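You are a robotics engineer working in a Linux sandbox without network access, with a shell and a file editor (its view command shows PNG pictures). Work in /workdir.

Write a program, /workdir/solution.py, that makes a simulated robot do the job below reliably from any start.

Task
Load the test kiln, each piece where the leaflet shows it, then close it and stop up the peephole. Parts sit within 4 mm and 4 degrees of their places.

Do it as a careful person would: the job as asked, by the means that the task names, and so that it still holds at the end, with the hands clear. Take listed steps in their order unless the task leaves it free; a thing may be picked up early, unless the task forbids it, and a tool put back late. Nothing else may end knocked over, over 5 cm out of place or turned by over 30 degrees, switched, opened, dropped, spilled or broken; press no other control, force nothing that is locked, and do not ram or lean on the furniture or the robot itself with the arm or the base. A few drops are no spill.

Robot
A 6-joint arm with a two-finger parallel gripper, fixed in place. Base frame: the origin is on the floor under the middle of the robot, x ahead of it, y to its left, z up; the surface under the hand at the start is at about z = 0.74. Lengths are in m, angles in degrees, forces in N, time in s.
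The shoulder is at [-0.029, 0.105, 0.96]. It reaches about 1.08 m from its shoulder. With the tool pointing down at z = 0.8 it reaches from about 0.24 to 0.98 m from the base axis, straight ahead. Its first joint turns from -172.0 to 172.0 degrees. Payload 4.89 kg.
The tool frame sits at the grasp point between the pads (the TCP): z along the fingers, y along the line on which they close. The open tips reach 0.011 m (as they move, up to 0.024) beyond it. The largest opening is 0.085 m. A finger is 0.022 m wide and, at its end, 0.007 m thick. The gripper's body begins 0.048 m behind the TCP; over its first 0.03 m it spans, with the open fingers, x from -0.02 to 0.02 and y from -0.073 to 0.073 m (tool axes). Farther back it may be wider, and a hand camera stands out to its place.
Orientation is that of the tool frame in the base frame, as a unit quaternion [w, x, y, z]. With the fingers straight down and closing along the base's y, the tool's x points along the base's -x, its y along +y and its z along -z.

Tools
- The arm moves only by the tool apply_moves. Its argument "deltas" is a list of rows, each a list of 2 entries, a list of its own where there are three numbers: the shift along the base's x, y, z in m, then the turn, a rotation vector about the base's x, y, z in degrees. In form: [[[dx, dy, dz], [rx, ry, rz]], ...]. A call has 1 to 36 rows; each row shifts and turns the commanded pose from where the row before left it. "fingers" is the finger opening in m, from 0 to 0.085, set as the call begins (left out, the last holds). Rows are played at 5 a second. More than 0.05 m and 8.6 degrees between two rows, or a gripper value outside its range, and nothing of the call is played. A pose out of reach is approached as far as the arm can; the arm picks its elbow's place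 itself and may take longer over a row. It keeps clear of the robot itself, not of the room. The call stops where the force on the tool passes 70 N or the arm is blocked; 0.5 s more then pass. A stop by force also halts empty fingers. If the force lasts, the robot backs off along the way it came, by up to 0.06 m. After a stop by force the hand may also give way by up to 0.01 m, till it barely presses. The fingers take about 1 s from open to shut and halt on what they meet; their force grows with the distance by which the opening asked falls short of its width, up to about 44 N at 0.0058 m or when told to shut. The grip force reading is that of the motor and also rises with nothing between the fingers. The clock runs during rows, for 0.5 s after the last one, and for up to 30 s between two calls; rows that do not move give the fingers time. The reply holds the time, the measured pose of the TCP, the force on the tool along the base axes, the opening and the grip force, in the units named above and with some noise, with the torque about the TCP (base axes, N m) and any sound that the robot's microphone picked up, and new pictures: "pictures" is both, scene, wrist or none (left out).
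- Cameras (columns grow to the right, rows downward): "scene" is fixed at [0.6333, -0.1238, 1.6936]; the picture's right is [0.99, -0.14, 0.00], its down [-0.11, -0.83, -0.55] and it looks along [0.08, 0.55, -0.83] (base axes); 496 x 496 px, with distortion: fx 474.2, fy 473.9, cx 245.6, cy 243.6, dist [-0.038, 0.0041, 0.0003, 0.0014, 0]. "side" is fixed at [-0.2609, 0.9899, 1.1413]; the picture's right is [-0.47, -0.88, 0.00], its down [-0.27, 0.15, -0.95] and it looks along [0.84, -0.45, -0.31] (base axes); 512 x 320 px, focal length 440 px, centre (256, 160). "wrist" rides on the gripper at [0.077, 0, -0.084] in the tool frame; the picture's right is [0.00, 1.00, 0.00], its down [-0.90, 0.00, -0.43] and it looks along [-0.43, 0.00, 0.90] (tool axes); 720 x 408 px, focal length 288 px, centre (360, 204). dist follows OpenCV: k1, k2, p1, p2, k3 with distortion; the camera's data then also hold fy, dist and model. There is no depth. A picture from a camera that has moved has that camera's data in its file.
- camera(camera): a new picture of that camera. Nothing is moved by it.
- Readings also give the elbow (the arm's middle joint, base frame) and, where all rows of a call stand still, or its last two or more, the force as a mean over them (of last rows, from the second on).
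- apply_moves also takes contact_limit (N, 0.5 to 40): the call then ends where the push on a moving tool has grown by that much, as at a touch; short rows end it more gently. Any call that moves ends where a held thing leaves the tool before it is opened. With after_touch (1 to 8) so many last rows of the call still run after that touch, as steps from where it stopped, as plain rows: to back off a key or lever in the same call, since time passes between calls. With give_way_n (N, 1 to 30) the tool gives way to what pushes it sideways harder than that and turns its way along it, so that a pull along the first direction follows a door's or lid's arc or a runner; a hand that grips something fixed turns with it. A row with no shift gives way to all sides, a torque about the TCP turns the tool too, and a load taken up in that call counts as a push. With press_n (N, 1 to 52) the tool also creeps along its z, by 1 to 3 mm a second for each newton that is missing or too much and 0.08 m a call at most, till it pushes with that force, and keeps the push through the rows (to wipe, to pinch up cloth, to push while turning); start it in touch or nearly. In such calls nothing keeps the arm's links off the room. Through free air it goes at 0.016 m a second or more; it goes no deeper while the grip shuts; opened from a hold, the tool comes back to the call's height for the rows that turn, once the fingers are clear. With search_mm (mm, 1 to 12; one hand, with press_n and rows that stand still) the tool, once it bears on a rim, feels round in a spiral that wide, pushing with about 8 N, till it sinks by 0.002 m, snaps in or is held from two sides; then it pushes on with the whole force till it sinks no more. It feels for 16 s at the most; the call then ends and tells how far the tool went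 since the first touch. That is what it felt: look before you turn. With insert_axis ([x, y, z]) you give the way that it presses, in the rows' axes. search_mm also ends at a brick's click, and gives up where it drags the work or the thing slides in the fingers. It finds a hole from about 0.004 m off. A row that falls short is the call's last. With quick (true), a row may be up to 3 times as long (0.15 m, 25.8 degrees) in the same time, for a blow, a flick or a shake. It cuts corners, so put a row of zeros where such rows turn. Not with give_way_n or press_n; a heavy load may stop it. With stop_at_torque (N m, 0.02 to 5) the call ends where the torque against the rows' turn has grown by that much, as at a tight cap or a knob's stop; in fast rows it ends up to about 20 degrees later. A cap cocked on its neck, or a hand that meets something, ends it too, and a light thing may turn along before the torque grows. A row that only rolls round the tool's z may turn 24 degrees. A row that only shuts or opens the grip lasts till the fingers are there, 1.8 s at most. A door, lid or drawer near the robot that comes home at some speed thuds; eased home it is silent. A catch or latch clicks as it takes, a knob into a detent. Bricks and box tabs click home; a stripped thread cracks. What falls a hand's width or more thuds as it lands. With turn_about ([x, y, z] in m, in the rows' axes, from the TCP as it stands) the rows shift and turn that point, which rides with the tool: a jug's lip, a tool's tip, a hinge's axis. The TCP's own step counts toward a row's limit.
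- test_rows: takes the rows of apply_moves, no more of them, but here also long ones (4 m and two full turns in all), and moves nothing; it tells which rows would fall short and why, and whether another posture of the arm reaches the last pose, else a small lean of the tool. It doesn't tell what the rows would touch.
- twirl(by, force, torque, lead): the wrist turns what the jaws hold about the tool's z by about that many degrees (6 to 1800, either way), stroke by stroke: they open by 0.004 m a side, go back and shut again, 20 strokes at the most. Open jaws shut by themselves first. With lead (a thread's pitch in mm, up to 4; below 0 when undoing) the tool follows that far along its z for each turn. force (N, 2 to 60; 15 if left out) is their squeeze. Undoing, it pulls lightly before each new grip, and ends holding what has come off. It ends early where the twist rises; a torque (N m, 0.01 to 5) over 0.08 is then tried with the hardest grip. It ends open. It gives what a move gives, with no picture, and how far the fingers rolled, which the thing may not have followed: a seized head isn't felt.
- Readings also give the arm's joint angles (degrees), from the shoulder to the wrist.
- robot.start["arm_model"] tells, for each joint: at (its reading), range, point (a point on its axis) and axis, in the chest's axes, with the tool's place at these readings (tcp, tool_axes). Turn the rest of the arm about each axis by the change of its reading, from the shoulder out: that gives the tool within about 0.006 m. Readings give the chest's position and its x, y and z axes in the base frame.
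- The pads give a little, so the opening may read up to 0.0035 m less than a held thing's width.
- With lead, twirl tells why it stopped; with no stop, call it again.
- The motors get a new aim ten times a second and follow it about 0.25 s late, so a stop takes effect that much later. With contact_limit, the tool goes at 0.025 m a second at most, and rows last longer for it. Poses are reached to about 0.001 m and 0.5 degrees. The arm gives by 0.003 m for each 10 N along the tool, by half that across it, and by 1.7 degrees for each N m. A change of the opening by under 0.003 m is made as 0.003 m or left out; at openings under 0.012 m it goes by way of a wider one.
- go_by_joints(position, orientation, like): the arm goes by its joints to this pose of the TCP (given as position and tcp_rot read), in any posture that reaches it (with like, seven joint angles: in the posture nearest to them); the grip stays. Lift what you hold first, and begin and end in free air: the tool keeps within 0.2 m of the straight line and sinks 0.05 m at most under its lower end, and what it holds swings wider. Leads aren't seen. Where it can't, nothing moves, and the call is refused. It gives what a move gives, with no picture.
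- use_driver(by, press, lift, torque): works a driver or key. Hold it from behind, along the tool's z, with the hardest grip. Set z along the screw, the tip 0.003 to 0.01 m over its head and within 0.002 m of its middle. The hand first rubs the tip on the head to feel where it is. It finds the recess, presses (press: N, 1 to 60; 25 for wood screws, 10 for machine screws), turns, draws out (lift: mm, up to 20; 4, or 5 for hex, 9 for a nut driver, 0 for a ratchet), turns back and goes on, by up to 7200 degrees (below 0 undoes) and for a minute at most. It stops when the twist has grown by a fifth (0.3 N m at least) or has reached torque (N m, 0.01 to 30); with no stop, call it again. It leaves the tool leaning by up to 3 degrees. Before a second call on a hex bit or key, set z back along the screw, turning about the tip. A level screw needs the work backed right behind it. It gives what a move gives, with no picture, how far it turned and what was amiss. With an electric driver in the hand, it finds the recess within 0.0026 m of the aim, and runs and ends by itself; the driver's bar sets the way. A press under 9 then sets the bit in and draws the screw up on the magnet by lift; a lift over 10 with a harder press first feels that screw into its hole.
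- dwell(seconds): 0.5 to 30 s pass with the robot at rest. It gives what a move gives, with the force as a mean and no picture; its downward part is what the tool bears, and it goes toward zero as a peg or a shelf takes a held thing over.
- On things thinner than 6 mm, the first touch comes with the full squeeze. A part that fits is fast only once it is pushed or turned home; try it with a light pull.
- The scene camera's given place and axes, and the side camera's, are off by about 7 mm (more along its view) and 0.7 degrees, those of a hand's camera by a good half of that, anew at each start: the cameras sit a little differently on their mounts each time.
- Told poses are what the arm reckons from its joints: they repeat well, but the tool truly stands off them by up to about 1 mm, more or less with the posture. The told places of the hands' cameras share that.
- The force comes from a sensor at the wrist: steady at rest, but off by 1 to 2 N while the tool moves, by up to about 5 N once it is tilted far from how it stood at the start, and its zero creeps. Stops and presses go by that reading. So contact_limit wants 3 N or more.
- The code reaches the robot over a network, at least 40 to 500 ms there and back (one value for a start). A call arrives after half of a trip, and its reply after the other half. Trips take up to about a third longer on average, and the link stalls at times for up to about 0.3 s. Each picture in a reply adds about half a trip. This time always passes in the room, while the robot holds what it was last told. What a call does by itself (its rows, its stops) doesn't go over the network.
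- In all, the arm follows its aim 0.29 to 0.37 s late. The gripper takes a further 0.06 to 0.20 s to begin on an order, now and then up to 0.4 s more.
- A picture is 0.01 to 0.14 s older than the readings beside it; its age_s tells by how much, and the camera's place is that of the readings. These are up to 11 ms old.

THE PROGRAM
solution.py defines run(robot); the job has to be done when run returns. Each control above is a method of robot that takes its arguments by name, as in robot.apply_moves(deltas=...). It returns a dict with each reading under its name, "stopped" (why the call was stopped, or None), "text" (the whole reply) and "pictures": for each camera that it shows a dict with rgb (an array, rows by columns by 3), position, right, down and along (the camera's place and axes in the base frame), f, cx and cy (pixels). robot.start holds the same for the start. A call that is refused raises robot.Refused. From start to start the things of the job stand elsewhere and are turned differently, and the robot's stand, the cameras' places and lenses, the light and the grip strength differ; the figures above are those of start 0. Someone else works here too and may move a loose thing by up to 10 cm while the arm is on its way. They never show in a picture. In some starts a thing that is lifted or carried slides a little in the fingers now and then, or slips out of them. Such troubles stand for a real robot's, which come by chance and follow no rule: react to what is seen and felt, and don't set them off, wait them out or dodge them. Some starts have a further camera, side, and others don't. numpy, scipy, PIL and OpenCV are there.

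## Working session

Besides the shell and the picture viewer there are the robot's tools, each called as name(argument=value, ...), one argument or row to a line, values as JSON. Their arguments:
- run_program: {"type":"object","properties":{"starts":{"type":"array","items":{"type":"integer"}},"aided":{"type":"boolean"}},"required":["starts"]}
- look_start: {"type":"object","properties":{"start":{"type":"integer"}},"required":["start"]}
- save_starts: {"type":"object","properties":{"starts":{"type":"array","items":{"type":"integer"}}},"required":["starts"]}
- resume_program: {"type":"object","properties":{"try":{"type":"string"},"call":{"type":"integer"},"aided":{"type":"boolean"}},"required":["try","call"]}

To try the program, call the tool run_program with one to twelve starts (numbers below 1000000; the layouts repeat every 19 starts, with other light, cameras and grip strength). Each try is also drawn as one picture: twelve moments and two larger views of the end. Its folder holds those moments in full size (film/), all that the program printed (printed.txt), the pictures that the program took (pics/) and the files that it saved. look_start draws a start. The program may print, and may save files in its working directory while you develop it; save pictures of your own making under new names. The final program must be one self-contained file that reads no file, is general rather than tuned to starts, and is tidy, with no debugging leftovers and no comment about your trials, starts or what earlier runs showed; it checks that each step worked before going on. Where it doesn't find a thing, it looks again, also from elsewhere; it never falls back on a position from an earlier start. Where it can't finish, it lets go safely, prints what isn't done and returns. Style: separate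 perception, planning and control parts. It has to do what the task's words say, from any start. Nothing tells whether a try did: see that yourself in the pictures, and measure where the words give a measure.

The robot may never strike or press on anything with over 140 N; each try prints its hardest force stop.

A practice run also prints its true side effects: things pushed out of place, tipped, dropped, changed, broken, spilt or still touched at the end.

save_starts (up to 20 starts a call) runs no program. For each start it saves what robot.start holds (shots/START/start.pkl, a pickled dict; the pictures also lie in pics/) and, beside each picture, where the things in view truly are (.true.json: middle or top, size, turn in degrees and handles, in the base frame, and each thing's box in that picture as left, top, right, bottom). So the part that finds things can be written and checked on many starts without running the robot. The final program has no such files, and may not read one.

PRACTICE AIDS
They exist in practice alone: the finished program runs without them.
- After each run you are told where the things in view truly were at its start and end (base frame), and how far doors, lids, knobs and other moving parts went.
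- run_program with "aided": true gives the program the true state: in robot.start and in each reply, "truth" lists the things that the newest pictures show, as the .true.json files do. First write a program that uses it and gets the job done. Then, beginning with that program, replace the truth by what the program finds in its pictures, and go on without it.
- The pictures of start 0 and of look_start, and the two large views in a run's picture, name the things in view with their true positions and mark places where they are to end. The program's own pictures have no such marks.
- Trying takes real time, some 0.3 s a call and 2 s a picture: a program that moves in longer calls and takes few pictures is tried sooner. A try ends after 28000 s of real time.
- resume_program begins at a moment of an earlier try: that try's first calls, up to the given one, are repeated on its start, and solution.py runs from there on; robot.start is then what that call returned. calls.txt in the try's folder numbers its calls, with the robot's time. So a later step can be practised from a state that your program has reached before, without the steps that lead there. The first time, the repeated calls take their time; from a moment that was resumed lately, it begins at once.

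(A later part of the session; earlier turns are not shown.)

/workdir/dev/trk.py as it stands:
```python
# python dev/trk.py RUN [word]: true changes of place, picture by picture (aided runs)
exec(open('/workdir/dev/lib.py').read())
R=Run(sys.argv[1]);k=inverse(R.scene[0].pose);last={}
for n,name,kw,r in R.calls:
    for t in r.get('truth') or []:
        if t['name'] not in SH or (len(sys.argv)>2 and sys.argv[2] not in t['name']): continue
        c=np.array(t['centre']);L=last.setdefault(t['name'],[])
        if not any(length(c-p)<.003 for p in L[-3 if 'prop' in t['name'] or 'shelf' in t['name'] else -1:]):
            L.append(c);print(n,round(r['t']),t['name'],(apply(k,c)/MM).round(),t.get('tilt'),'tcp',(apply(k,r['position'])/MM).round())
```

```bash
cd /workdir && cat src/h_job.py
```

```text
class Loader:
    """Does the leaflet's steps one after the other, checks each, and mends what goes wrong."""

    MOST_ATTEMPTS = 8   # for one step
    MOST_MOVES = 10     # for one step, with those that clear its way
    SQUEEZE = 8 * MM

    # Outlooks over the table, in the kiln's frame: x, y, heading, distance, lean.
    ROUND = [(-0.3, 0.17, 10, 0.46, 22), (-0.4, -0.16, 0, 0.42, 3), (0, -0.17, 0, 0.42, 3),
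             (0.4, -0.16, 0, 0.42, 3), (0.33, 0.15, -10, 0.46, 22), (0, 0.2, 0, 0.47, 24)]
    SECOND_ROUND = [(-0.2, 0.1, -40, 0.42, 5), (-0.5, 0.1, 30, 0.42, 15), (-0.35, -0.15, 70, 0.42, 0),
                    (0, -0.15, 70, 0.42, 0), (0, -0.15, -70, 0.42, 0), (0.35, -0.15, -70, 0.42, 0),
                    (0.5, 0.1, -30, 0.42, 15), (0.2, 0.1, 40, 0.42, 5)]

    def __init__(self, robot):
        self.arm = Arm(robot)
        self.kinematics = Kinematics(robot.start)
        self.scene = self.planner = self.hold = self.doubted = None

    def work(self):
        self.survey()
        attempts, step = Counter(), STEPS[0]
        while attempts[step] < self.MOST_ATTEMPTS:
            try:
                self.regain()
                step = self.scene.next_step()
                if step is None or step.covers or attempts[step]:
                    self.check_kiln(step)
                if step is None:
                    return
                self.load(step)
            except Trouble as trouble:
                print(f"{step.shape.name if step else 'last check'}: {trouble}")
            attempts[step] += 1
        raise Trouble("too many attempts")

    def withdraw(self):
        """Put down anything still held, if need be right below the hand, and take the hand clear."""
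        if self.is_holding():
            with contextlib.suppress(Trouble):
                self.set_aside()
        if self.is_holding():
            self.arm.feel(shift((self.scene.level - self.arm.aim[2, 3]) * Z) @ self.arm.aim, 5)
            self.arm.set_fingers(self.hold.width + PLACE_ROOM)
        if self.scene and self.arm.aim[2, 3] < self.scene.level + 0.25:
            self.arm.feel(shift(0.1 * Z) @ self.arm.aim, 10)

    # ---- getting about and looking

    def go(self, pose, opening=WIDEST_OPENING):
        held = self.hold and self.hold.thing
        poses = None if pose is None else self.planner.route(self.arm.aim, pose, opening, held)
        if poses is None:
            raise Trouble("there is no clear way")
        if held:
            self.arm.follow(poses, 0.03)
        else:
            self.arm.follow(poses, 0.045, fingers=float(opening))

    def look_from(self, outlooks):
        """Pictures from those of the outlooks (target, heading, distance, lean) that can be got to."""
        views = []
        for outlook in outlooks:
            try:
                self.go(self.planner.outlook(*outlook))
                views.append(self.arm.look())
            except Trouble as trouble:
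                print(f"an outlook is left out: {trouble}")
        return views

    def over_table(self, outlooks):
        kiln = self.scene.kiln.pose
        return [(apply(kiln, (x, y, 0)), bearing(kiln[:, 1]) + heading, distance, lean)
                for x, y, heading, distance, lean in outlooks]

    def around(self, point, distance=0.3, veer=35, lean=8):
        """Two outlooks on a point, from the kiln's front left and front right."""
        return [(point, bearing(self.scene.kiln.pose[:, 1]) + side, distance, lean) for side in (-veer, veer)]

    def kiln_guesses(self):
        """Places at which to look for the kiln: what the fixed cameras suggest, then all round."""
        pictures, hand = self.arm.robot.start["pictures"], self.arm.pose[:3, 3]
        for name in ("scene", "side"):
            if name in pictures:
                yield from (kiln for _, kiln in guess_kiln(View(pictures[name], Lens(pictures[name])), hand))
        for veer in (0, 25, -25):
            yield Thing(KILN, turn((bearing(hand) + veer) * Z) @ standing_at(0.7, 0, TABLE_Z, 0))

    def find_kiln(self):
        """Find the kiln base and calibrate the hand's camera on it; gives the views of it."""
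        for guess in self.kiln_guesses():
            self.scene = Scene(guess)
            self.planner = Planner(self.kinematics, self.scene)
            self.arm.lens.mount = np.eye(4)
            views = self.look_from([(guess.middle, bearing(guess.middle), 0.38, 0)])
            found = views and guess_kiln(views[0], self.arm.pose[:3, 3])
            note('kiln', [round(support, 2) for support, _ in found])
            support, kiln = max(found, key=lambda entry: entry[0], default=(0, None))
            if support < 0.9 * LIKELY:
                continue
            kiln = self.scene.kiln = face_front(kiln, views)
            views += self.look_from((kiln.middle, bearing(kiln.pose[:, 1]) + veer, 0.28, lean)
                                    for veer, lean in ((-135, -15), (-65, 0), (65, 0), (135, -15)))
            kiln = self.scene.kiln = face_front(calibrate(kiln, views), views)
            note('calibrated', [round(edge_support(kiln, view)[0], 2) for view in views])
            if len(views) > 2 and np.mean([edge_support(kiln, view)[0] for view in views]) > LIKELY:
                return views
        self.scene = None
        raise Trouble("the kiln is nowhere to be seen")

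    def survey(self):
        views = self.find_kiln()
        self.arm.lens.grey = measure_grey(self.scene.kiln, views)
        views += self.look_from(self.over_table(self.ROUND))
        self.scene.kiln = calibrate(self.scene.kiln, views)
        self.scene.take_stock(views)
        note('survey', self.scene.kiln.pose[:3, 3].round(4), round(bearing(self.scene.kiln.pose[:, 0]), 2), len(views), len(self.scene.pieces), len(self.scene.cards), scene=self.scene)
        if self.scene.missing:
            self.search()

    def search(self):
        """Look for missing pieces: where they were last, then over the table, then from other sides."""
        spots = [(*piece.middle[:2], self.scene.level + 0.04) for piece in self.scene.lost]
        rounds = [self.around(np.array(spot), 0.33) for spot in spots]
        for outlooks in rounds + [self.over_table(self.SECOND_ROUND), self.over_table(self.ROUND)]:
            views = self.look_from(outlooks)
            if views:
                self.scene.find_missing(views)
            if not self.scene.missing:
                break
        self.scene.lost = []

    def regain(self):
        """After a setback, put down what is still in the fingers and find what has gone astray."""
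        if self.is_holding():
            self.set_aside()
        elif self.hold:
            self.scene.lost.append(self.hold.thing.moved(self.arm.pose))
            self.hold = None
        if self.scene.lost:
            self.search()

    def check_kiln(self, step):
        """See that the steps before this one (None: all steps) still hold, as far as they can be seen.

        Before the wall section goes on, the camera also looks under the shelves.
        """
        middle, below = self.scene.kiln.middle + (0.04 if step else 0.09) * Z, step is WALL_STEP
        views = self.look_from(self.around(middle) + (self.around(middle, 0.28, 75, 45)[::-1] if below else []))
        doubted = [piece for piece in filter(None, map(self.scene.placed, reversed(STEPS)))
                   if (below or not self.planner.without(piece).in_the_way(piece))
                   and self.scene.doubts(piece, views)]
        for piece in doubted:
            if piece in self.scene.pieces:
                self.uncover(piece)
                self.scene.sight(piece, self.near_views(piece), 0.5 * LIKELY)
        if self.scene.next_step() is not step:
            raise Trouble("something in the kiln is out of place")

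    def near_views(self, piece):
        """Pictures of a piece from near by, from either side and from the front."""
        distance = 0.16 + piece.shape.radius
        views = self.look_from([*self.around(piece.middle, distance, 55, 10),
                                (piece.middle, bearing(self.scene.kiln.pose[:, 1]), distance, 28)])
        if not views:
            raise Trouble(f"the {piece.shape.name} cannot be looked at")
        return views

    # ---- handling

    def is_holding(self):
        return self.hold is not None and self.arm.opening > self.hold.width - 0.7 * self.SQUEEZE

    def load(self, step):
        """Bring a piece to a step's place, and see that it is there."""
        if not self.scene.piece_for(step):
            self.search()
        for _ in range(self.MOST_MOVES):
            if self.scene.placed(step):
                note('placed', step.shape.name, (offset(self.scene.placed(step), self.scene.target(step)) / (MM, 1)).round(1))
                return
            piece, target = self.scene.piece_for(step), self.scene.target(step)
            if not piece:
                raise Trouble("it is nowhere to be seen")
            move = self.planner.next_move(piece, target)
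            if not move:
                self.draw_in(piece)
                continue
            final = (offset(Thing(step.shape, move.target), target) < step.slack).all()
            note('move', move.piece.shape.name, round(move.cost, 1), round(move.grip.cost, 1), self.kinematics.joints(move.pick).round(), '' if final else 'relay')
            self.carry(move, step.engagement if final else 0.0)

    def uncover(self, piece):
        """Set aside whatever lies over a piece."""
        for _ in range(self.MOST_MOVES):
            move = self.planner.without(piece).in_the_way(piece) and self.planner.next_move(piece)
            if not move:
                return
            note('move', move.piece.shape.name, round(move.cost, 1), 'uncover')
            self.carry(move)

    def carry(self, move, engagement=0.0):
        try:
            if self.pick(move):
                self.put(move.target, engagement)
        except Trouble:
            if not self.hold:
                self.planner.shunned.append(move.pick)
            raise

    def draw_in(self, piece):
        """Pull nearer a wall section that no grip serves; any other such piece is to be found anew."""
        haul = piece.shape is WALL and self.planner.without(piece).haul(piece)
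        if not haul:
            self.scene.replace(piece, None)
            raise Trouble("no grip serves")
        hook, pull = haul
        back = shift(-HOVER * hook[:3, 2])
        self.go(back @ hook, 0)
        if self.arm.feel(hook, 6) < 2.5 * MM:
            short = self.arm.feel(shift(pull) @ hook, 15)
            note('haul', round(short / MM, 1), self.arm.reading['wrist_force'], self.kinematics.joints(hook).round())
        drawn = piece.moved(shift(0.75 * (self.arm.pose - hook)[:3, 3] * (1, 1, 0)))
        self.arm.follow([back @ self.arm.aim])
        self.scene.replace(piece, drawn)
        if not self.scene.sight(drawn, self.near_views(drawn)):
            raise Trouble("it is not where it was drawn to")

    def pick(self, move):
        """Take a piece up; False if it isn't quite where it was believed, so that a new plan is due.

        A piece that looks wrong in the fingers is let go and measured again, once for each step.
        """
        piece, width, step = move.piece, move.grip.width, self.scene.next_step()
        way = self.planner.without(piece).way_out(piece)
        out, hover = shift(way), shift(unit(way) * min(length(way), HOVER))
        self.go(out @ move.pick, width + PICK_ROOM)
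        if length(way) > HOVER:
            self.arm.follow([hover @ move.pick])
        seen = self.scene.sight(piece, [self.arm.look()])
        if not seen or (offset(seen, piece.pose) > (5 * MM, 4)).any() or self.scene.next_step() is not step:
            self.arm.follow([out @ move.pick])
            if seen:
                return False
            raise Trouble(f"the {piece.shape.name} is not where it was")
        tool = aligned(seen, piece.pose).pose @ inverse(piece.pose) @ move.pick
        self.arm.follow([hover @ tool])
        met = self.arm.feel(tool, 6) > 2.5 * MM
        if not met:
            self.arm.set_fingers(width - self.SQUEEZE)
            note('grip', round(self.arm.opening / MM, 1), self.arm.reading['finger_force'], self.arm.reading['wrist_force'], ((self.arm.pose - tool)[:3, 3] / MM).round(1))
        if met or abs(self.arm.opening - width + MM) > 4.5 * MM:
            self.scene.replace(seen, None)
            self.let_go(width + PICK_ROOM, out @ tool)
            raise Trouble("the fingers met something" if met else "the fingers did not shut on the piece")
        hold = Hold(Thing(piece.shape, inverse(move.grip.tool)), width)
        if hold.watch(self.arm.look(), self.scene.without(seen).things) < LIKELY and self.doubted is not step:
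            self.doubted = step
            self.let_go(width + PICK_ROOM, out @ tool)
            return False
        self.scene.pieces.remove(seen)
        self.hold = hold
        self.arm.follow([out @ tool])
        return True

    def put(self, target, engagement=0.0):
        """Set the held piece down at a pose, let go once it is borne there, and see how it sits."""
        piece, width = Thing(self.hold.thing.shape, target), self.hold.width
        way = self.planner.way_out(piece)
        out, sideways = shift(way), way[2] == 0
        self.go(out @ target @ inverse(self.hold.thing.pose), width)
        for attempt in range(3):
            self.hold.watch(self.arm.look(), self.scene.things)
            if not self.is_holding():
                raise Trouble("the piece has slipped out")
            tool = target @ inverse(self.hold.thing.pose)
            self.arm.follow([out @ tool])
            short = self.arm.feel(tool, 8 if engagement else 5, 8 * MM, engagement)
            if sideways and attempt > 0 and short > 3.5 * MM:
                self.arm.feel_round(-way)
                short = (self.arm.pose - tool)[:3, 3] @ unit(way)
            note('touch', round(short / MM, 1), self.arm.reading['wrist_force'], round(self.arm.opening / MM, 1), ((self.arm.pose - tool)[:3, 3] @ target[:3, :3] / MM).round(1))
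            if short < (3.5 * MM if sideways or attempt == 0 else 0.01):
                break
            self.arm.follow([shift(way - short * unit(way)) @ self.arm.aim])
        else:
            raise Trouble("the piece does not go home")
        if sideways:
            self.arm.ease(tool, apply(target, PEG_MIDDLE))
        self.hold = None
        self.scene.pieces.append(piece)
        self.let_go(width + PLACE_ROOM, shift(way - short * unit(way)) @ self.arm.aim)
        if sideways:
            self.square(piece, tool, width, way)
        elif not self.scene.sight(piece, [self.arm.look()]):
            raise Trouble(f"the {piece.shape.name} is not as it was put")

    def let_go(self, opening, retreat):
        """Open the fingers a little, and wide once the hand has drawn back."""
        self.arm.set_fingers(opening)
        self.arm.follow([retreat])
        self.arm.set_fingers(WIDEST_OPENING)

    def square(self, bung, tool, width, way):
        """The bung can roll about its peg as it is let go; if it has, grip it again where it sits."""
        target = bung.pose
        for _ in range(self.MOST_ATTEMPTS):
            views = self.near_views(bung)
            bung = self.scene.sight(bung, views)
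            if not bung:
                raise Trouble("the bung is not as it was put")
            seated = refine(bung, views, self.scene.without(bung).things, IN_PEEPHOLE, target @ shift(PEG_MIDDLE))
            aside = (apply(inverse(target) @ seated.pose, PEG_MIDDLE) - PEG_MIDDLE)[0]
            note('square', round(aside / MM, 1), (turn_between(target, seated.pose) @ target[:3, :3]).round(1), ((seated.middle - apply(target, BUNG.middle)) @ target[:3, :3] / MM).round(1), len(views), thing=seated)
            if abs(turn_between(target, seated.pose) @ target[:3, 1]) < 1.3:
                return
            again = shift(aside * target[:3, 0]) @ tool
            self.go(shift(way) @ again, width + PICK_ROOM)
            if self.arm.feel(again, 6) < 2.5 * MM:
                self.arm.set_fingers(width - self.SQUEEZE)
                self.arm.ease(again, apply(target, PEG_MIDDLE))
            self.let_go(width + PLACE_ROOM, shift(way) @ self.arm.aim)

    def set_aside(self):
        """Put the held piece on a free place on the table."""
        grip = Grip(inverse(self.hold.thing.pose), self.hold.width, 0)
        move = self.planner.aside(self.hold.thing.moved(self.arm.pose), [(0, grip, self.arm.pose)])
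        if not move:
            raise Trouble("there is no place to put it down")
        self.put(move.target)


def run(robot):
    loader = Loader(robot)
    try:
        loader.work()
        print("The kiln is loaded and closed, and the peephole is stopped.")
    except Trouble as trouble:
        steps = loader.scene.open_steps() if loader.scene else STEPS
        print(f"Given up ({trouble}). Not in place: {', '.join(step.shape.name for step in steps)}.")
        try:
            loader.withdraw()
        except Trouble as further:
            print(f"The hand could not be taken clear: {further}")
```

```bash
cd /workdir && cat src/d_scene.py src/f_plan.py
```

```text
LIKELY, CLEARLY_BETTER = 0.5, 0.12


def likeliest(things, views, others):
    """The thing that the views bear out best, with its likeness; a later one has to be clearly better."""
    best, best_score = None, -1.0
    for thing in things:
        score = likeness(thing, views, others)
        if score > best_score + CLEARLY_BETTER:
            best, best_score = thing, score
    return best, best_score


class Scene:
    """What is believed to stand where. `lost` has the last known poses of pieces that have gone.

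    `worktop` is the part of the table in use, as two corners, and `ends` its ends; both in the kiln's frame.
    """

    def __init__(self, kiln):
        self.kiln, self.worktop, self.ends = kiln, None, (-1.0, 1.0)
        self.cards, self.pieces, self.lost = [], [], []

    @property
    def things(self):
        return [self.kiln, *self.cards, *self.pieces]

    @property
    def level(self):
        return self.kiln.pose[2, 3]

    @property
    def missing(self):
        """The shapes that are not accounted for, the large ones first."""
        wanted = Counter(step.shape for step in STEPS) - Counter(piece.shape for piece in self.pieces)
        return sorted(wanted.elements(), key=lambda shape: -shape.radius)

    def without(self, piece):
        scene = copy.copy(self)
        scene.pieces = [other for other in self.pieces if other is not piece]
        return scene

    def replace(self, piece, seen):
        """Believe a piece to be as it was seen or, with None, to be lost."""
        self.pieces = self.without(piece).pieces
        if seen:
            self.pieces.append(seen)
        else:
            self.lost.append(piece)

    def target(self, step):
        """Where a step's piece belongs; the lid and the bung go by the wall section as it sits."""
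        wall = step.shape in (LID, BUNG) and self.placed(WALL_STEP)
        return (wall.pose @ inverse(WALL_STEP.place) if wall else self.kiln.pose) @ step.place

    def placed(self, step):
        """The piece that sits in a step's place, or None."""
        target = self.target(step)
        return next((piece for piece in self.pieces
                     if piece.shape is step.shape and (offset(piece, target) < step.slack).all()), None)

    def open_steps(self):
        return [step for step in STEPS if not self.placed(step)]

    def next_step(self):
        return next(iter(self.open_steps()), None)

    def piece_for(self, step):
        """The nearest piece that would do for a step and has no place yet, or None."""
        taken = [self.placed(other) for other in STEPS]
        free = [piece for piece in self.pieces if piece.shape is step.shape and piece not in taken]
        return min(free, key=lambda piece: offset(piece, self.target(step))[0], default=None)

    def take_stock(self, views):
        """The first look round: the pieces, the cards, the part of the table in use, and its ends."""
        self.find_missing(views)
        for shape in (LEAFLET, PLAN_CARD):
            found = find(shape, views, next(self.areas(shape)), self.things)
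            self.cards += [card for score, card in found[:1] if score > 0.8 * LIKELY]
        corners = apply(inverse(self.kiln.pose), np.vstack([thing.corners for thing in (self.kiln, *self.pieces)]))
        self.worktop = corners[:, :2].min(axis=0), corners[:, :2].max(axis=0)
        self.ends = table_ends(self.kiln, self.worktop, views)

    def areas(self, shape):
        """Where a shape may stand, as (frame, half width, half depth): the table, then on other things."""
        yield self.kiln.pose, 0.75, 0.5
        levels = {FLOOR * MM} | {step.place[2, 3] for step in STEPS if step.shape is shape}
        for level in sorted(levels):
            yield shift(level * Z) @ self.kiln.pose, 0.14, 0.14
        for piece in self.pieces:
            deck = DECKS.get(piece.shape)
            if deck:
                yield (standing_at(*piece.middle[:2], piece.bottom + deck * MM, 0),
                       piece.shape.radius, piece.shape.radius)

    def find_missing(self, views):
        for shape in self.missing:
            best, best_score = None, LIKELY
            for area in self.areas(shape):
                for score, thing in find(shape, views, area, self.things)[:1]:
                    if score > 0.4 * LIKELY:
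                        perched = refine(thing, views, self.things, PERCHED, reaches=(8, 6, 4, 3, 2, 1.5))
                        thing, score = likeliest([thing, perched], views, self.things)
                    if score > best_score and not overlaps(thing, self.things):
                        best, best_score = thing, score
                if best_score > LIKELY + CLEARLY_BETTER:
                    break
            note('found', shape.name, round(best_score, 2), best and apply(inverse(self.kiln.pose), best.middle).round(3), best and round(angle_between(best.pose[:3, 2], Z)), thing=best)
            self.pieces += [best] if best else []

    def upright(self, piece):
        """The piece as it would stand on the nearest level that can bear it."""
        levels = [frame[2, 3] for frame, _, _ in self.without(piece).areas(piece.shape)]
        level = min(levels, key=lambda z: abs(z - piece.bottom))
        return Thing(piece.shape, standing_at(*piece.pose[:2, 3], level, bearing(piece.pose[:, 0])))

    def doubts(self, piece, views):
        """Whether views that show a piece speak against its believed pose."""
        others = self.without(piece).things
        views = [view for view in views if Outline(piece, view, others, most=100).share > 0.25]
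        seen, score = likeliest([piece, settle(piece, views, others)], views, others) if views else (piece, 1)
        note('doubt?', piece.shape.name, len(views), round(score, 2), offset(seen, piece.pose).round(4), thing=seen)
        return score < LIKELY or (offset(seen, piece.pose) > (1.5 * MM, 1.5)).any()

    def sight(self, piece, views, least=LIKELY):
        """Measure a piece anew near its believed pose; gives it as it is seen, or None."""
        others = self.without(piece).things
        fits = [max((settle(self.upright(piece), views, others, extent) for extent in (8 * MM, 20 * MM)),
                    key=lambda fit: likeness(fit, views, others))]
        if not is_near(self.upright(piece).pose, piece.pose, MM, 1):
            fits.append(settle(piece, views, others))
        if len(views) > 1:
            fits += [refine(fit, views, others, PERCHED) for fit in fits]
        seen, score = likeliest(fits, views, others)
        note('sight', piece.shape.name, round(score, 2), offset(seen, piece.pose).round(4), *(['fit%d' % fits.index(seen)] if seen is not fits[0] else []), thing=seen)
        seen = seen if score > least else None
        self.replace(piece, seen)
        return seen


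class Hold:
    """A piece in the fingers, posed in the tool frame and followed there by the hand's camera."""

    def __init__(self, thing, width):
        self.thing, self.width = thing, width
        self.seen = None

    def watch(self, view, others):
        """Follow any slide since the last picture, and give the piece's likeness.

        The first picture only tells how the piece looks in the fingers.
        """
        before = (self.seen or self.thing).moved(view.tool)
        guesses = [before]
        if self.seen:
            twisted = search(before, view, 0, 15, others, plane=view.tool)
            guesses += [search(guess, view, 14 * MM, 15, others, plane=view.tool @ turn(90 * X))
                        for guess in (before, twisted)]
            guesses.append(refine(before, [view], others, ASKEW, view.tool, reaches=(30, 20, 12, 8, 6, 4, 3)))
        fits = [refine(guess, [view], others, IN_FINGERS, view.tool) for guess in guesses]
        best, score = likeliest([before, *fits] if self.seen else fits, [view], others)
        seen = best.moved(inverse(view.tool))
        note('hold', seen.shape.name, round(likeness(before, [view], others), 2), round(score, 2), *(() if best is before else (((seen.middle - (self.seen or self.thing).middle) / MM).round(1), turn_between((self.seen or self.thing).pose, seen.pose).round(1), 'SLID' if self.seen else '')), thing=best)
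        if self.seen is None:
            self.seen = seen
        elif score > 0.5 * LIKELY:
            self.thing, self.seen = self.thing.moved(seen.pose @ inverse(self.seen.pose)), seen
        return score
# Where the pads bear (mm in the thing's frame), the camera's heading, the width gripped, how far the
# tips may pass that point, the level that they keep above, and how little the site is liked.
Site = namedtuple("Site", "point heading width depth floor cost", defaults=[2.5, 0])
Grip = namedtuple("Grip", "tool width cost")
Move = namedtuple("Move", "grip pick target cost piece", defaults=[None])

SITES = {
    PINK_DISH: [Site((0, 0, 18), 0, 44, 12)],
    YELLOW_DISH: [Site((0, 0, 18), 0, 44, 12)],
    CUP: [Site((0, 0, 26), 0, 40, 13)],
    VASE: [Site((0, 0, 18), 0, 42, 9)],
    BOWL: [Site((0, 0, 24), 0, 46, 13)],
    PROP: [Site((aside, 0, 26), 0, 18, 10, cost=abs(aside) / 12) for aside in (0, -20, 20, -40, 40, -52, 52)],
    SHELF: [Site((0, aside, 6), 90, 52, 5, 1.8, abs(aside) / 8) for aside in (0, -20, 20, -40, 40)],
    CONE_PACK: [Site((0, 0, 8), 0, 18, 6), Site((0, 0, 8), 90, 42, 6, cost=1)],
    WALL: [Site((aside, y, 95), heading, 22, 18, cost=abs(aside) / 6 + (aside / 45) ** 4)
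           for y in (-84, 84) for heading in (0, 180) for aside in (0, -20, 20, -40, 40, -55, 55)]
    + [Site((x, way * aside, z), heading, 22, depth, cost=cost)
       for x in (-84, 84) for heading in (90, -90) for way in (-1, 1)
       for aside, z, depth, cost in ((30, 95, 18, 5), (45, 95, 18, 8), (36, 100, 12, 9))],
    LID: [Site((0, 0, 43), heading, 31.5, 12, 28) for heading in range(0, 90, 15)],
    BUNG: [Site((0, -17, 12), heading, 24, 9) for heading in (90, -90)]
    + [Site((0, 0, 12), heading, 50, 9, cost=2) for heading in (0, 180)]}
PICK_ROOM, PLACE_ROOM = 12 * MM, 7 * MM
HOVER = 0.07
CLUTTER = 0.12  # the height up to which things that are no part of the job may stand on the table


@functools.cache
def grips(shape):
    """The ways to hold a shape, the best first.

    The hand leans only about its closing line. If it leans far, the pads take a low piece by their corners.
    """
    found, body = [], [Thing(shape, np.eye(4))]
    for site, lean in itertools.product(SITES[shape], (0, 10, -10, 20, -20, 30, -30, 40, 50)):
        room, width = site.point[2] - site.floor, site.width * MM
        sine, cosine = abs(np.sin(np.radians(lean))), np.cos(np.radians(lean))
        off_middle = 0 if room - 11 * sine > 1.5 * cosine else 7
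        depth = min(site.depth, (room - (11 - off_middle) * sine) / cosine) * MM
        tool = (hand_pose(MM * np.array(site.point), site.heading, lean)
                @ shift((-np.sign(lean) * off_middle * MM, 0, depth - finger_reach(width))))
        if depth > 1.5 * MM and clearance(hand_at(tool, width + PICK_ROOM), body) > 2 * MM:
            blind = clearance(apply(tool, [CAMERA_AT]), body) < 0.035
            cost = site.cost + (lean / 20) ** 2 + 0.2 * (lean < 0) + 3 * blind + off_middle
            found.append(Grip(tool, width, cost))
    return sorted(found, key=lambda grip: grip.cost)


def hand_at(tool, opening, held=None):
    """Points of the hand, and of what it holds, at a tool pose."""
    points = hand_points(round(opening / MM))
    if held:
        points = np.vstack([points, held.shell])
    return apply(tool, points)


class Planner:
    """Chooses what to move next, and the grips, resting places and ways through the air for it.

    `shunned` lists tool poses at which something has gone wrong; others are preferred to them.
    `reserved` are points that a piece which is set aside has to leave free.
    """

    RELAY_COST = 4

    def __init__(self, kinematics, scene, shunned=(), reserved=np.empty((0, 3))):
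        self.kinematics, self.scene, self.shunned, self.reserved = kinematics, scene, list(shunned), reserved

    def without(self, piece):
        return Planner(self.kinematics, self.scene.without(piece), self.shunned, self.reserved)

    def reserving(self, piece, move):
        """A planner that leaves free the room that a move needs."""
        room = [hand_at(tool, move.grip.width + PICK_ROOM, Thing(piece.shape, inverse(move.grip.tool)))
                for tool in (move.pick, move.target @ move.grip.tool)]
        return Planner(self.kinematics, self.scene, self.shunned, np.vstack([self.reserved, *room]))

    def next_move(self, piece, target=None, waiting=()):
        """The move that brings a piece toward its target (None: aside), or else one that clears its way."""
        planner = self.without(piece)
        ends = [piece] if target is None else [piece, Thing(piece.shape, target)]
        blockers = [(other, self) for end in ends for other in planner.in_the_way(end)]
        if not blockers:
            for _ in range(6):
                move = planner.move(piece, target)
                if not move:
                    break
                if planner.has_route(piece, move):
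                    return move._replace(piece=piece)
                planner.shunned += [move.pick, move.target @ move.grip.tool]
            hopes = {other: planner.without(other).move(piece, target) for other in planner.scene.pieces
                     if min(length(other.middle - end.middle) for end in ends) < other.shape.radius + 0.2}
            blockers = [(other, self.reserving(piece, hopes[other]))
                        for other in sorted(filter(hopes.get, hopes), key=lambda other: hopes[other].cost)]
        moves = (clearer.next_move(other, None, [*waiting, piece])
                 for other, clearer in blockers if other not in waiting)
        return next(filter(None, moves), None)

    def has_route(self, piece, move):
        start = shift(self.way_out(piece)) @ move.pick
        end = shift(self.way_out(Thing(piece.shape, move.target))) @ move.target @ move.grip.tool
        return bool(self.route(start, end, move.grip.width, Thing(piece.shape, inverse(move.grip.tool))))

    def way_out(self, thing):
        """The straight shift that takes a thing from where it is into free air."""
        if thing.shape is BUNG and (offset(thing, self.scene.target(STEPS[-1])) < (0.025, 20)).all():
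            return -0.045 * unit(thing.pose[:3, 1] * (1, 1, 0))
        tops = [other.top for other in self.scene.pieces
                if clearance(thing.shell * (1, 1, 0) + (other.bottom + 0.008) * Z, [other]) < 0.03]
        return max([HOVER, *(top + 0.02 - thing.bottom for top in tops)]) * Z

    def in_the_way(self, thing):
        """The pieces that a thing would run into on its way out."""
        way = self.way_out(thing)
        swept = np.vstack([thing.shell + share * way for share in np.linspace(0.1, 1, 16)])
        return [other for other in self.scene.pieces
                if can_clash(thing, other) and clearance(swept, [other]) < -2.5 * MM]

    def body(self, tool, opening, held=None):
        """Points of the forearm, the hand and what it holds, at a tool pose."""
        return np.vstack([self.kinematics.forearm(tool), hand_at(tool, opening, held)])

    def overhang(self, points):
        """How far points pass an end of the table, beyond which there may be a wall."""
        x = apply(inverse(self.scene.kiln.pose), points)[:, 0]
        return max(self.scene.ends[0] - x.min(), x.max() - self.scene.ends[1])

    def stance(self, thing, grip, room, out):
        """The best of the tool poses that hold a thing by a grip, as (cost, pose); None if there is none."""
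        options = []
        for yaw in range(0, 360, thing.shape.symmetry or 15):
            tool = thing.pose @ turn(yaw * Z) @ grip.tool
            if self.kinematics.reaches(out @ tool) and self.kinematics.reaches(tool):
                body = self.body(tool, grip.width + room)
                swept = np.vstack([body + share * out[:3, 3] for share in (0, 0.25, 0.5, 0.75)])
                gap = clearance(swept, self.scene.things, thing.bottom + 2 * MM)
                if gap > 1.5 * MM:
                    roll = self.kinematics.joints(tool)[5]
                    failures = sum(is_near(tool, other, 0.01, 25) for other in self.shunned)
                    overhang = max(0, self.overhang(body) + 0.01) / 0.008
                    options.append((12 * MM / gap + (roll / 130) ** 2 + 2 * failures + overhang ** 3, tool))
        return min(options, key=lambda option: option[0], default=None)

    def stances(self, thing, room):
        """The grips by which a thing can be held where it is, as (cost, grip, tool pose), the best first."""
        out = shift(self.way_out(thing))
        found = [(grip, self.stance(thing, grip, room, out)) for grip in grips(thing.shape)]
        return sorted(((grip.cost + stance[0], grip, stance[1]) for grip, stance in found if stance),
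                      key=lambda entry: entry[0])

    def picks(self, thing):
        """The stances for taking a thing up; a prop that is otherwise out of reach is tipped by the fingers."""
        for tip in (0, 10, -10, 20, -20) if thing.shape is PROP else (0,):
            found = self.stances(Thing(thing.shape, thing.pose @ turn(tip * X, 0.027 * Z)), PICK_ROOM)
            if found:
                break
        return found

    def onward(self, stances, thing, room, limit=np.inf):
        """Of stances taken elsewhere, the best whose grip also serves for the thing where it is."""
        best, out = None, shift(self.way_out(thing))
        for cost, grip, tool in stances:
            if cost >= limit:
                break
            stance = self.stance(thing, grip, room, out)
            if stance and cost + stance[0] < limit:
                limit = cost + stance[0]
                best = Move(grip, tool, stance[1] @ inverse(grip.tool), limit)
        return best

    def move(self, thing, target):
        """How to bring a thing to its target or, where that is better, first to a rest on the table."""
        picks = self.picks(thing)
        if target is None:
            return self.aside(thing, picks)
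        best = self.onward(picks, Thing(thing.shape, target), PLACE_ROOM)
        if not picks or (best and best.cost < picks[0][0] + self.RELAY_COST):
            return best
        places = self.stances(Thing(thing.shape, target), PLACE_ROOM)
        for cost, rest in self.rests(thing) if places else ():
            limit = (best.cost if best else np.inf) - cost - self.RELAY_COST
            first = self.onward(picks, rest, PICK_ROOM, limit - places[0][0])
            second = first and self.onward(places, rest, PICK_ROOM, limit - first.cost)
            if second:
                best = first._replace(cost=first.cost + second.cost + cost + self.RELAY_COST)
        return best

    def aside(self, thing, stances):
        """The best move to a rest on the table from one of these stances, or None."""
        best = None
        for cost, rest in self.rests(thing) if stances else ():
            move = self.onward(stances, rest, PICK_ROOM, (best.cost if best else np.inf) - cost)
            best = move._replace(cost=move.cost + cost) if move else best
        return best

    def rests(self, thing):
        """Free places on the table for a thing, as (cost, thing), the near and roomy ones first."""
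        shape, (low, high), found = thing.shape, self.scene.worktop, []
        grid = level_grid(0.55, 0.15, 0.05).reshape(-1, 3)
        inside = (np.minimum(grid[:, :2] - low, high - grid[:, :2]) > 0.7 * shape.radius).all(axis=1)
        for point in apply(self.scene.kiln.pose, grid[inside]):
            distance = length((point - thing.middle)[:2])
            for yaw in range(0, shape.symmetry or 1, 30):
                rest = Thing(shape, standing_at(*point, bearing(thing.pose[:, 0]) + yaw))
                gap = clearance(rest.shell, self.scene.things)
                if distance < 0.5 and gap > 0.015 and clearance(self.reserved, [rest]) > 0.02:
                    found.append((6 * distance + abs(wrap(yaw)) / 180 + 80 * (0.05 - gap), rest))
        return sorted(found, key=lambda entry: entry[0])

    def haul(self, wall):
        """How to draw in a wall section: the tool pose that hooks it from inside, and the pull; or None.

        The pull rises a little, so that the fingers slide up the rim and don't tip the section.
        """
        outward = bearing(wall.middle - self.kinematics.hub)
        yaws = sorted(range(0, 360, 45), key=lambda yaw: abs(wrap(bearing(wall.pose[:, 0]) + yaw - outward)))
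        for pull, lean, yaw in itertools.product((0.1, 0.05), (30, 40, 50, 60), yaws[:2]):
            inward = (wall.pose @ turn(yaw * Z))[:3, 0]
            rim = apply(wall.pose, WALL.height * Z) - (90 if yaw % 90 else 70) * MM * inward
            tool = hand_pose(rim, outward, lean) @ shift(-15 * MM * X)
            if self.kinematics.reaches(tool):
                body = self.body(tool, 0)
                swept = np.vstack([np.vstack([body, wall.shell]) - share * pull * inward for share in (0.3, 0.6, 1)])
                if min(clearance(swept, self.scene.things), clearance(body, [wall])) > 2.5 * MM:
                    return tool, -pull * inward - 7 * MM * tool[:3, 2]
        return None

    def route(self, start, end, opening, held=None):
        """Tool poses from start to end that are in reach and clear, no higher than need be; or None."""
        if any(self.kinematics.joints(tool, -5 * MM) is None for tool in (start, end)):
            return None
        things = [*self.scene.things, *self.scene.lost]
        ends = [(tool, self.body(tool, opening, held)) for tool in (start, end)]
        leeway = max(0.025, *(self.overhang(points) + 0.01 for _, points in ends))
        cruise = max(tool[2, 3] + max(0, self.scene.level + CLUTTER - points[:, 2].min()) for tool, points in ends)

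        def gap(tool):
            points = self.body(tool, opening, held)
            return min(clearance(points, things), points[:, 2].min() - self.scene.level,
                       leeway - self.overhang(points))

        enough = min(0.025, gap(start) - MM, gap(end) - MM)
        best, best_gap = None, min(4 * MM, enough)
        for rise, tuck in sorted(itertools.product((0, 0.04, 0.08, 0.13, 0.2), (0, 0.03, 0.08, 0.16)), key=sum):
            poses = self.kinematics.flight(start, end, cruise + rise, tuck)
            least = min(map(gap, poses)) if poses else -1
            if least >= enough:
                return poses
            if least > best_gap:
                best, best_gap = poses, least
        return best

    def outlook(self, target, heading, distance, lean=0):
        """A pose in reach and in free air from which the camera shows the target, or None."""
        things = [*self.scene.things, *self.scene.lost]
        for more_lean, more_turn in itertools.product((0, 8, -8, 16, 24, 32), (0, -25, 25)):
            pose = viewpoint(target, heading + more_turn, lean + more_lean, distance)
            if self.kinematics.reaches(pose):
                body = self.body(pose, WIDEST_OPENING)
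                if clearance(body, things) > 0.03 and self.overhang(body) < 0:
                    return pose
        return None
```

```bash
cd /workdir && cat src/g_control.py && cat dev/hook.py && cat dev/lib.py
```

```text
# ======================================================================================
# Control
# ======================================================================================

class Trouble(Exception):
    """A step went wrong in a way that another attempt may mend."""


def row_between(start, end):
    return [(end[:3, 3] - start[:3, 3]).tolist(), turn_between(start, end).tolist()]


def paced(poses, step):
    """Poses along this way, `step` apart at most, with a soft start and a soft stop."""
    costs = [max(length(b[:3, 3] - a[:3, 3]) / step, length(turn_between(a, b)) / 7.5, 1e-6)
             for a, b in itertools.pairwise(poses)]
    marks = np.r_[0, np.cumsum(costs)]
    for count in itertools.count(1):
        speeds = np.minimum(np.minimum(np.arange(1, count + 1), np.arange(count, 0, -1)) / 3, 1)
        if speeds.sum() >= marks[-1]:
            break
    places = np.interp(np.cumsum(speeds) / speeds.sum() * marks[-1], marks, np.arange(len(poses)))
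    legs = np.minimum(places.astype(int), len(poses) - 2)
    return [blend(poses[leg], poses[leg + 1], place - leg) for leg, place in zip(legs, places)]


class Arm:
    """Moves, grips and pictures.

    `aim` is the pose that the motors have been told, `idle` the force reading before the last touch.
    """

    STILL = [[0, 0, 0], [0, 0, 0]]
    MOST_ROWS = 36
    GIVE = 0.25 * MM  # for each newton

    def __init__(self, robot):
        self.robot = robot
        self.reading = robot.start
        self.aim, self.idle = self.pose, self.force
        self.lens = Lens(robot.start["pictures"]["wrist"], self.pose)

    @property
    def pose(self):
        pose = shift(self.reading["position"])
        pose[:3, :3] = Rotation.from_quat(np.roll(self.reading["tcp_rot"], -1)).as_matrix()
        return pose

    @property
    def opening(self):
        return self.reading["gripper_width"]

    @property
    def force(self):
        return np.array(self.reading["wrist_force"])

    def call(self, rows, **options):
        """Play rows; tells whether they were stopped."""
        try:
            self.reading = self.robot.apply_moves(deltas=rows, **options)
        except self.robot.Refused as refusal:
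            raise Trouble(f"a move was refused: {refusal}") from refusal
        if self.reading["stopped"]:
            self.aim = self.pose
        return bool(self.reading["stopped"])

    def play(self, poses, **options):
        """Go through poses, a row each, until the last or a stop; tells whether there was a stop."""
        rows = [row_between(a, b) for a, b in itertools.pairwise([self.aim, *poses])]
        for first in range(0, len(rows), self.MOST_ROWS):
            if self.call(rows[first:first + self.MOST_ROWS], **options):
                return True
        # The aim is drawn toward the reading, which takes out sag and drift but not every jitter.
        self.aim = blend(poses[-1], self.pose, 0.3 if is_near(self.pose, poses[-1], 1.2 * MM, 0.8) else 1)
        return False

    def follow(self, poses, step=0.02, **options):
        """Go through the poses in free air and end precisely at the last."""
        goal = poses[-1]
        for _ in range(3):
            if self.play(paced([self.aim, *poses], step), **options):
                raise Trouble(f"a move was {self.reading['stopped'].split(';')[0]}")
            if is_near(self.pose, goal, 1.2 * MM, 0.8) or not is_near(self.pose, goal, 0.03, 10):
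                break
            poses = [goal]
        if not is_near(self.pose, goal, 4 * MM, 2):
            raise Trouble("the arm did not get to its pose")

    def feel(self, goal, limit, beyond=0.0, engagement=0.0):
        """Go straight to a pose, and `beyond` it, until a touch; gives how far short the tool ends.

        The last millimetres go slowly; over an `engagement` the tool also gives way to the sides,
        so that a chamfer can guide it.
        """
        way, self.idle = unit(goal[:3, 3] - self.aim[:3, 3]), self.force
        options, step = ({"give_way_n": 1}, 0.5 * MM) if engagement else ({}, MM)

        def short():
            return float((goal[:3, 3] - self.pose[:3, 3]) @ way)

        def advance(distance, pace, **more):
            count = int(np.ceil(distance / pace))
            poses = [shift(way * distance * (row + 1) / count) @ self.aim for row in range(count)]
            stopped = bool(poses) and self.play(poses, contact_limit=limit, **more)
            return stopped or (self.idle - self.force) @ way > 0.7 * limit

        touched = advance(short() - engagement - 4 * MM, 5 * MM)
        for _ in range(4):
            if not touched and short() + beyond > MM:
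                touched = advance(min(short() + beyond, self.MOST_ROWS * step), step, **options)
        if "left the tool" in (self.reading["stopped"] or ""):
            raise Trouble("the piece has slipped out")
        return short()

    def feel_round(self, way):
        """Press along a direction and feel round for a hole."""
        self.call([self.STILL] * 2, press_n=6, search_mm=5, insert_axis=unit(way).tolist())
        self.aim = self.pose

    def ease(self, planned, pivot):
        """Turn the hand about a point to its planned orientation, and shift it till little pushes on it."""
        self.play([turn(turn_between(self.pose, planned), pivot) @ self.aim] * 3)
        for _ in range(3):
            push = self.force - self.idle
            if length(push) > 0.8:
                self.play([shift(self.GIVE * push) @ self.aim] * 3)

    def set_fingers(self, opening):
        self.call([self.STILL] * 4, fingers=float(opening))

    def look(self):
        self.call([self.STILL], pictures="wrist")
        return View(self.reading["pictures"]["wrist"], self.lens, self.pose, self.opening)

# ---- dev hook
import pickle, traceback, time
_notes = []
def note(*a, thing=None, scene=None):
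    _notes.append((_L.n, len(_L.shots) - 1, ' '.join(map(str, a)), thing and (thing.shape.name, thing.pose), scene and [(t.shape.name, t.pose) for t in scene.things]))
class _Log:
    def __init__(s, robot): s._r = robot; s.start = robot.start; s.Refused = robot.Refused; s.shots = []; s.last = robot.start; s.n = 0; s.calls = []
    def __getattr__(s, name):
        f = getattr(s._r, name)
        def call(**kw):
            r = f(**kw); s.n += 1
            if 'position' in r: s.last = r
            s.calls.append((s.n, name, kw, {k: v for k, v in r.items() if k != 'pictures'}))
            if r.get('stopped') and 'contact_limit' not in kw or 'sound' in r: note('!!', r.get('stopped'), r.get('sound'))
            for cam, p in (r.get('pictures') or {}).items():
                s.shots.append(dict(cam=cam, pic=p, n=s.n, r={k: s.last[k] for k in ('position', 'tcp_rot', 'gripper_width', 't')}, truth=r.get('truth')))
            return r
        return call
_run = run
_print = print
def print(*a): note('PRINT', *a); _print(*a)
_Arm_init = Arm.__init__
def _init(self, robot): _Arm_init(self, robot); _L.lens = self.lens
Arm.__init__ = _init
def run(robot):
    global _L
    _L = _Log(robot); t0 = time.process_time()
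    try: _run(_L)
    except Exception: note(traceback.format_exc()); _print(traceback.format_exc()[-400:])
    finally:
        note('cpu', round(time.process_time() - t0), 'sim', _L.last['t'], 'pictures', len(_L.shots))
        for s in _L.shots: s['pic'] = {**s['pic'], 'rgb': None}
        pickle.dump(dict(start={k: v for k, v in robot.start.items() if k != 'pictures'}, shots=_L.shots, notes=_notes, calls=_L.calls, mount=_L.lens.mount, seat=_L.lens.seat, grey=_L.lens.grey), open('log.pkl', 'wb'))
        open('notes.txt', 'w').write('\n'.join(f'{n} p{i} {t}' for n, i, t, _, _ in _notes) + '\n')
import glob, pickle, json, sys, time
for _f in sorted(glob.glob('/workdir/src/*.py')): exec(compile(open(_f).read(), _f, 'exec'))
def note(*a,**k): pass
def quat_pose(r):
    q=r['tcp_rot'];T=shift(r['position']);T[:3,:3]=Rotation.from_quat([q[1],q[2],q[3],q[0]]).as_matrix();return T
def grid(ims,n,f):
    ims=list(ims)
    while len(ims)%n: ims.append(ims[0]*0)
    cv2.imwrite(f,np.vstack([np.hstack(ims[j:j+n]) for j in range(0,len(ims),n)])[...,::-1].clip(0,255).astype(np.uint8))
def overlay(view,things,others=(),k=1,col=(0,255,255)):
    im=cv2.resize(view.image.clip(0,255).astype(np.uint8),None,fx=k,fy=k,interpolation=cv2.INTER_CUBIC)
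    for t in things:
        for p in Outline(t,view,[o for o in others if o is not t]).pixels: cv2.circle(im,tuple(((p*k-.5)*16).astype(int)),9,col,-1,cv2.LINE_AA,4)
    return im
def zoom(view,thing,others=(),size=240,scale=1.5,label=''):
    c=view.project(thing.middle);k=size/2/(scale*max(thing.shape.radius,thing.shape.height/2)/view.pixel_size(thing.middle))
    M=np.array([[-k,0,size/2+k*(c[0]-.5)],[0,-k,size/2+k*(c[1]-.5)]]);im=cv2.warpAffine(view.image.clip(0,255).astype(np.uint8),M,(size,size),flags=cv2.INTER_CUBIC)
    for q in Outline(thing,view,others).pixels: cv2.circle(im,tuple(((M@[q[0]-.5,q[1]-.5,1])*16).astype(int)),10,(0,255,255),-1,cv2.LINE_AA,4)
    cv2.putText(im,label,(3,14),0,.45,(255,255,0),1);return im
def load(run,lens=None):
    start,shots=pickle.load(open(f'/workdir/runs/{run}/log.pkl','rb'));lens=lens or Lens()
    return start,[View(s['pic'],lens,quat_pose(s['r']),s['r']['gripper_width']) for s in shots if s['cam']=='wrist']
def truth(n):
    d={}
    import os
    for f in glob.glob(f'/workdir/shots/{n%19}/pics/*.true.json'):
        for t in json.load(open(f))['things']: d[(t['name'],tuple(t['centre']))]=t
    return list(d.values())
SH={'kiln prop':PROP,'kiln shelf':SHELF,'pink unfired dish':PINK_DISH,'yellow unfired dish':YELLOW_DISH,'blue unfired cup':CUP,'green unfired vase':VASE,'purple unfired bowl':BOWL,'witness cone pack':CONE_PACK,'kiln wall section':WALL,'kiln lid':LID,'peephole bung':BUNG}
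def true_things(n): return [Thing(SH[t['name']],standing_at(*t['centre'][:2],TABLE_Z,t['yaw'])) for t in truth(n) if t['name'] in SH]
def calibrated(n):
    cal=pickle.load(open('/workdir/dev/cal.pkl','rb'));start,V=load(f'007_start{n}');V[0].lens.mount=cal[n][1];return start,V,Thing(KILN,cal[n][0])
def err(t,T):
    o=min((o for o in T if o.shape is t.shape),key=lambda o:length(o.middle-t.middle),default=None)
    if o is None: return 0,0
    return length(o.middle-t.middle)/MM, wrap(bearing(t.pose[:,0])-bearing(o.pose[:,0]),t.shape.symmetry) if t.shape.symmetry else 0
NAMES={s.name:s for s in (KILN,PINK_DISH,YELLOW_DISH,CUP,VASE,BOWL,PROP,SHELF,CONE_PACK,WALL,LID,BUNG,LEAFLET,PLAN_CARD)}
class Run:
    def __init__(s,run):
        s.dir=glob.glob(f'/workdir/runs/*{run}')[0];s.__dict__.update(pickle.load(open(s.dir+'/log.pkl','rb')));s.lens=Lens.__new__(Lens);s.lens.seat=s.__dict__.get('seat',inverse(quat_pose(s.shots[0]['r']))@Lens(s.shots[0]['pic']).seat);s.lens.mount=s.mount;s.lens.grey=s.grey
        s.files=sorted(glob.glob(s.dir+'/pics/*_wrist.png'),key=lambda f:int(f.split('/')[-1].split('_')[0]))[1:]
        s.shots=[x for x in s.shots if x['cam']=='wrist']
        sc=[n[4] for n in s.notes if n[4]];s.scene=[Thing(NAMES[a],p) for a,p in sc[0]] if sc else None
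    def view(s,i):
        sh=s.shots[i];return View({**sh['pic'],'rgb':cv2.imread(s.files[i])[...,::-1]},s.lens,quat_pose(sh['r']),sh['r']['gripper_width'])
    def things(s,i): return [Thing(NAMES[n[3][0]],n[3][1]) for n in s.notes if n[1]==i and n[3]]
def topview(k,things,extra=(),s=700):
    im=np.full((int(.7*s),int(1.3*s),3),255,np.uint8);f=lambda P:np.int32((apply(inverse(k.pose),P)[:,:2]*(1,-1)+(.65,.38))*s)
    for t in things:
        for so in t.shape.bulk: cv2.polylines(im,[cv2.convexHull(f(apply(t.pose,so.corners)))],True,(0,0,0),1,cv2.LINE_AA)
    for P in extra:
        for q in f(P): cv2.circle(im,tuple(map(int,q)),1,(255,0,0),-1)
    return im
def state(R,call):
    """Scene as believed at a call of a run (roughly: pieces in the hand stay where they were taken)."""
    T=list(R.scene);held=cur=None
    for n,i,t,th,_ in R.notes:
        if n>call: break
        if th and (t.startswith('sight') or t.startswith('found') and i>11):
            q=Thing(NAMES[th[0]],th[1]);old=held if held and held.shape is q.shape else min((o for o in T if o.shape is q.shape),key=lambda o:length(o.middle-q.middle))
            T[T.index(old)]=cur=q;held=None
        if t.startswith('hold'): held=cur
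    sc=Scene(T[0]);sc.cards=[t for t in T if t.shape in(LEAFLET,PLAN_CARD)];sc.pieces=[t for t in T[1:] if t not in sc.cards];sc.ends=(-.596,.596)
    c=np.vstack([t.corners for t in R.scene if t.shape not in(LEAFLET,PLAN_CARD)]);c=apply(inverse(sc.kiln.pose),c)[:,:2];sc.worktop=c.min(0),c.max(0)
    return sc,Planner(Kinematics(R.start),sc),held
```

```bash
cd /workdir && python dev/trk.py 031_start213 prop; sed -n 1,200p runs/031_start213/notes.txt | cut -c1-220 | sed -n 18,60p
```

```text
1 4 kiln prop [-403. -163.   19.] 0 tcp [ 20.  15. 311.]
1 4 kiln prop [-360.  -87.   19.] 0 tcp [ 20.  15. 311.]
76 187 kiln prop [-360.  -84.   19.] 0 tcp [-360.  -88.  106.]
92 225 kiln prop [-360.  -84.   89.] 0 tcp [-363.  -84.  109.]
93 232 kiln prop [-403. -163.   19.] 0 tcp [  2.  50. 153.]
93 232 kiln prop [ -0.  50. 133.] 0 tcp [  2.  50. 153.]
96 238 kiln prop [-1. 51. 66.] 0 tcp [ 2. 51. 87.]
97 241 kiln prop [ 0. 51. 62.] 0 tcp [ 3. 51. 83.]
98 242 kiln prop [-403. -163.   19.] 0 tcp [ 3. 51. 83.]
109 268 kiln prop [-403. -163.   89.] 1 tcp [-403. -163.  110.]
110 270 kiln prop [-381. -301. -598.] 32 tcp [-361. -173.  160.]
110 270 kiln prop [ 0. 51. 62.] 0 tcp [-361. -173.  160.]
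111 274 kiln prop [-353. -386. -721.] 180 tcp [-373. -190.  279.]
22 p10 survey [0.6787 0.5231 0.7395] -44.92 11 13 2
22 p10 move pink dish 0.9 0.0 [ 27.  38. 100. 137.  90.  24.] 
24 p11 sight pink dish 0.31 [0.0218 0.0024]
25 p11 PRINT pink dish: the pink dish is not where it was
29 p13 found pink dish 0.84 [ 0.003 -0.143  0.011] 0
33 p15 move pink dish 1.0 0.0 [ 27.  40.  94. 134.  90. -33.] 
35 p16 sight pink dish 0.88 [0.0007 0.0024]
39 p16 grip 42.5 16.2 [-0.2, -0.4, 0.7] [ 0.6  0.2 -0.4]
40 p17 hold pink dish 0.62 0.78 [ 1.1 -0.1 -1.2] [ 0.2  0.2 -0. ] 
43 p18 hold pink dish 0.18 0.79 [-0.1  0.1 -4.4] [-0.2 -0.5 -0. ] SLID
46 p18 touch -0.5 [-0.1, 0.2, 1.6] 42.0 [ 0.5  0.2 -0.5]
50 p19 sight pink dish 0.71 [0.0005 0.0024]
50 p19 placed pink dish [0.5 0. ]
50 p19 move yellow dish 0.9 0.0 [ 21.  39.  97. 136.  90. -20.] 
53 p20 sight yellow dish 0.89 [0.0002 0.0024]
57 p20 grip 43.5 22.4 [-0.1, -0.3, 0.4] [0.5 0.3 0. ]
58 p21 hold yellow dish 0.73 0.84 [ 0.8 -0.2 -0.8] [ 0.2  0.5 -0. ] 
61 p22 hold yellow dish 0.73 0.73
64 p22 touch -0.4 [0.2, -0.3, 1.0] 43.2 [-0.3  0.5 -0.4]
68 p23 sight yellow dish 0.75 [0.0005 0.0024]
68 p23 placed yellow dish [0.5 0. ]
68 p23 move prop 3.1 0.0 [ 57.  51.  70. 122.  90. -86.] 
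70 p24 sight prop 0.93 [0.0004 0.0297]
74 p24 grip 18.0 20.0 [-0.2, -0.6, 0.6] [ 0.2 -0.2  0.2]
75 p25 hold prop 0.75 0.88 [-0.5 -0.1  0.5] [-0.1 -0.1  0.2] 
76 p25 !! stopped in row 6: the held thing left the tool; the commanded pose is now the measured one None
76 p25 PRINT prop: a move was stopped in row 6: the held thing left the tool
80 p27 found prop 0.9 [-0.359 -0.084  0.019] 0
84 p29 doubt? yellow dish 2 0.81 [0. 0.]
84 p29 doubt? pink dish 2 0.69 [0. 0.]
84 p29 move prop 3.7 0.5 [ 60.  53.  66. 118. 100. -81.] 
86 p30 sight prop 0.93 [0.0009 0.1032]
90 p30 grip 18.0 22.6 [0.2, -0.5, 0.4] [ 0.1  0.1 -0.1]
91 p31 hold prop 0.78 0.92 [-0.4 -0.   0.3] [-0.  -1.8  0.2] 
94 p32 hold prop 0.76 0.76
97 p32 touch -0.1 [0.4, -0.1, 1.2] 18.0 [ 0.6  0.4 -0.1]
101 p33 sight prop 0.82 [0.0005 0.2965]
101 p33 placed prop [0.5 0.3]
101 p33 move prop 1.7 0.0 [ 62.  45.  82. 127.  90. -59.] 
103 p34 sight prop 0.92 [0.0008 0.076 ]
107 p34 grip 18.0 19.4 [-0.2, -0.2, 1.2] [-0.4 -0.   0.8]
108 p35 hold prop 0.73 0.91 [ 0.1 -0.   1. ] [0.1 0.  0.1] 
110 p35 !! stopped in row 6: the held thing left the tool; the commanded pose is now the measured one None
```

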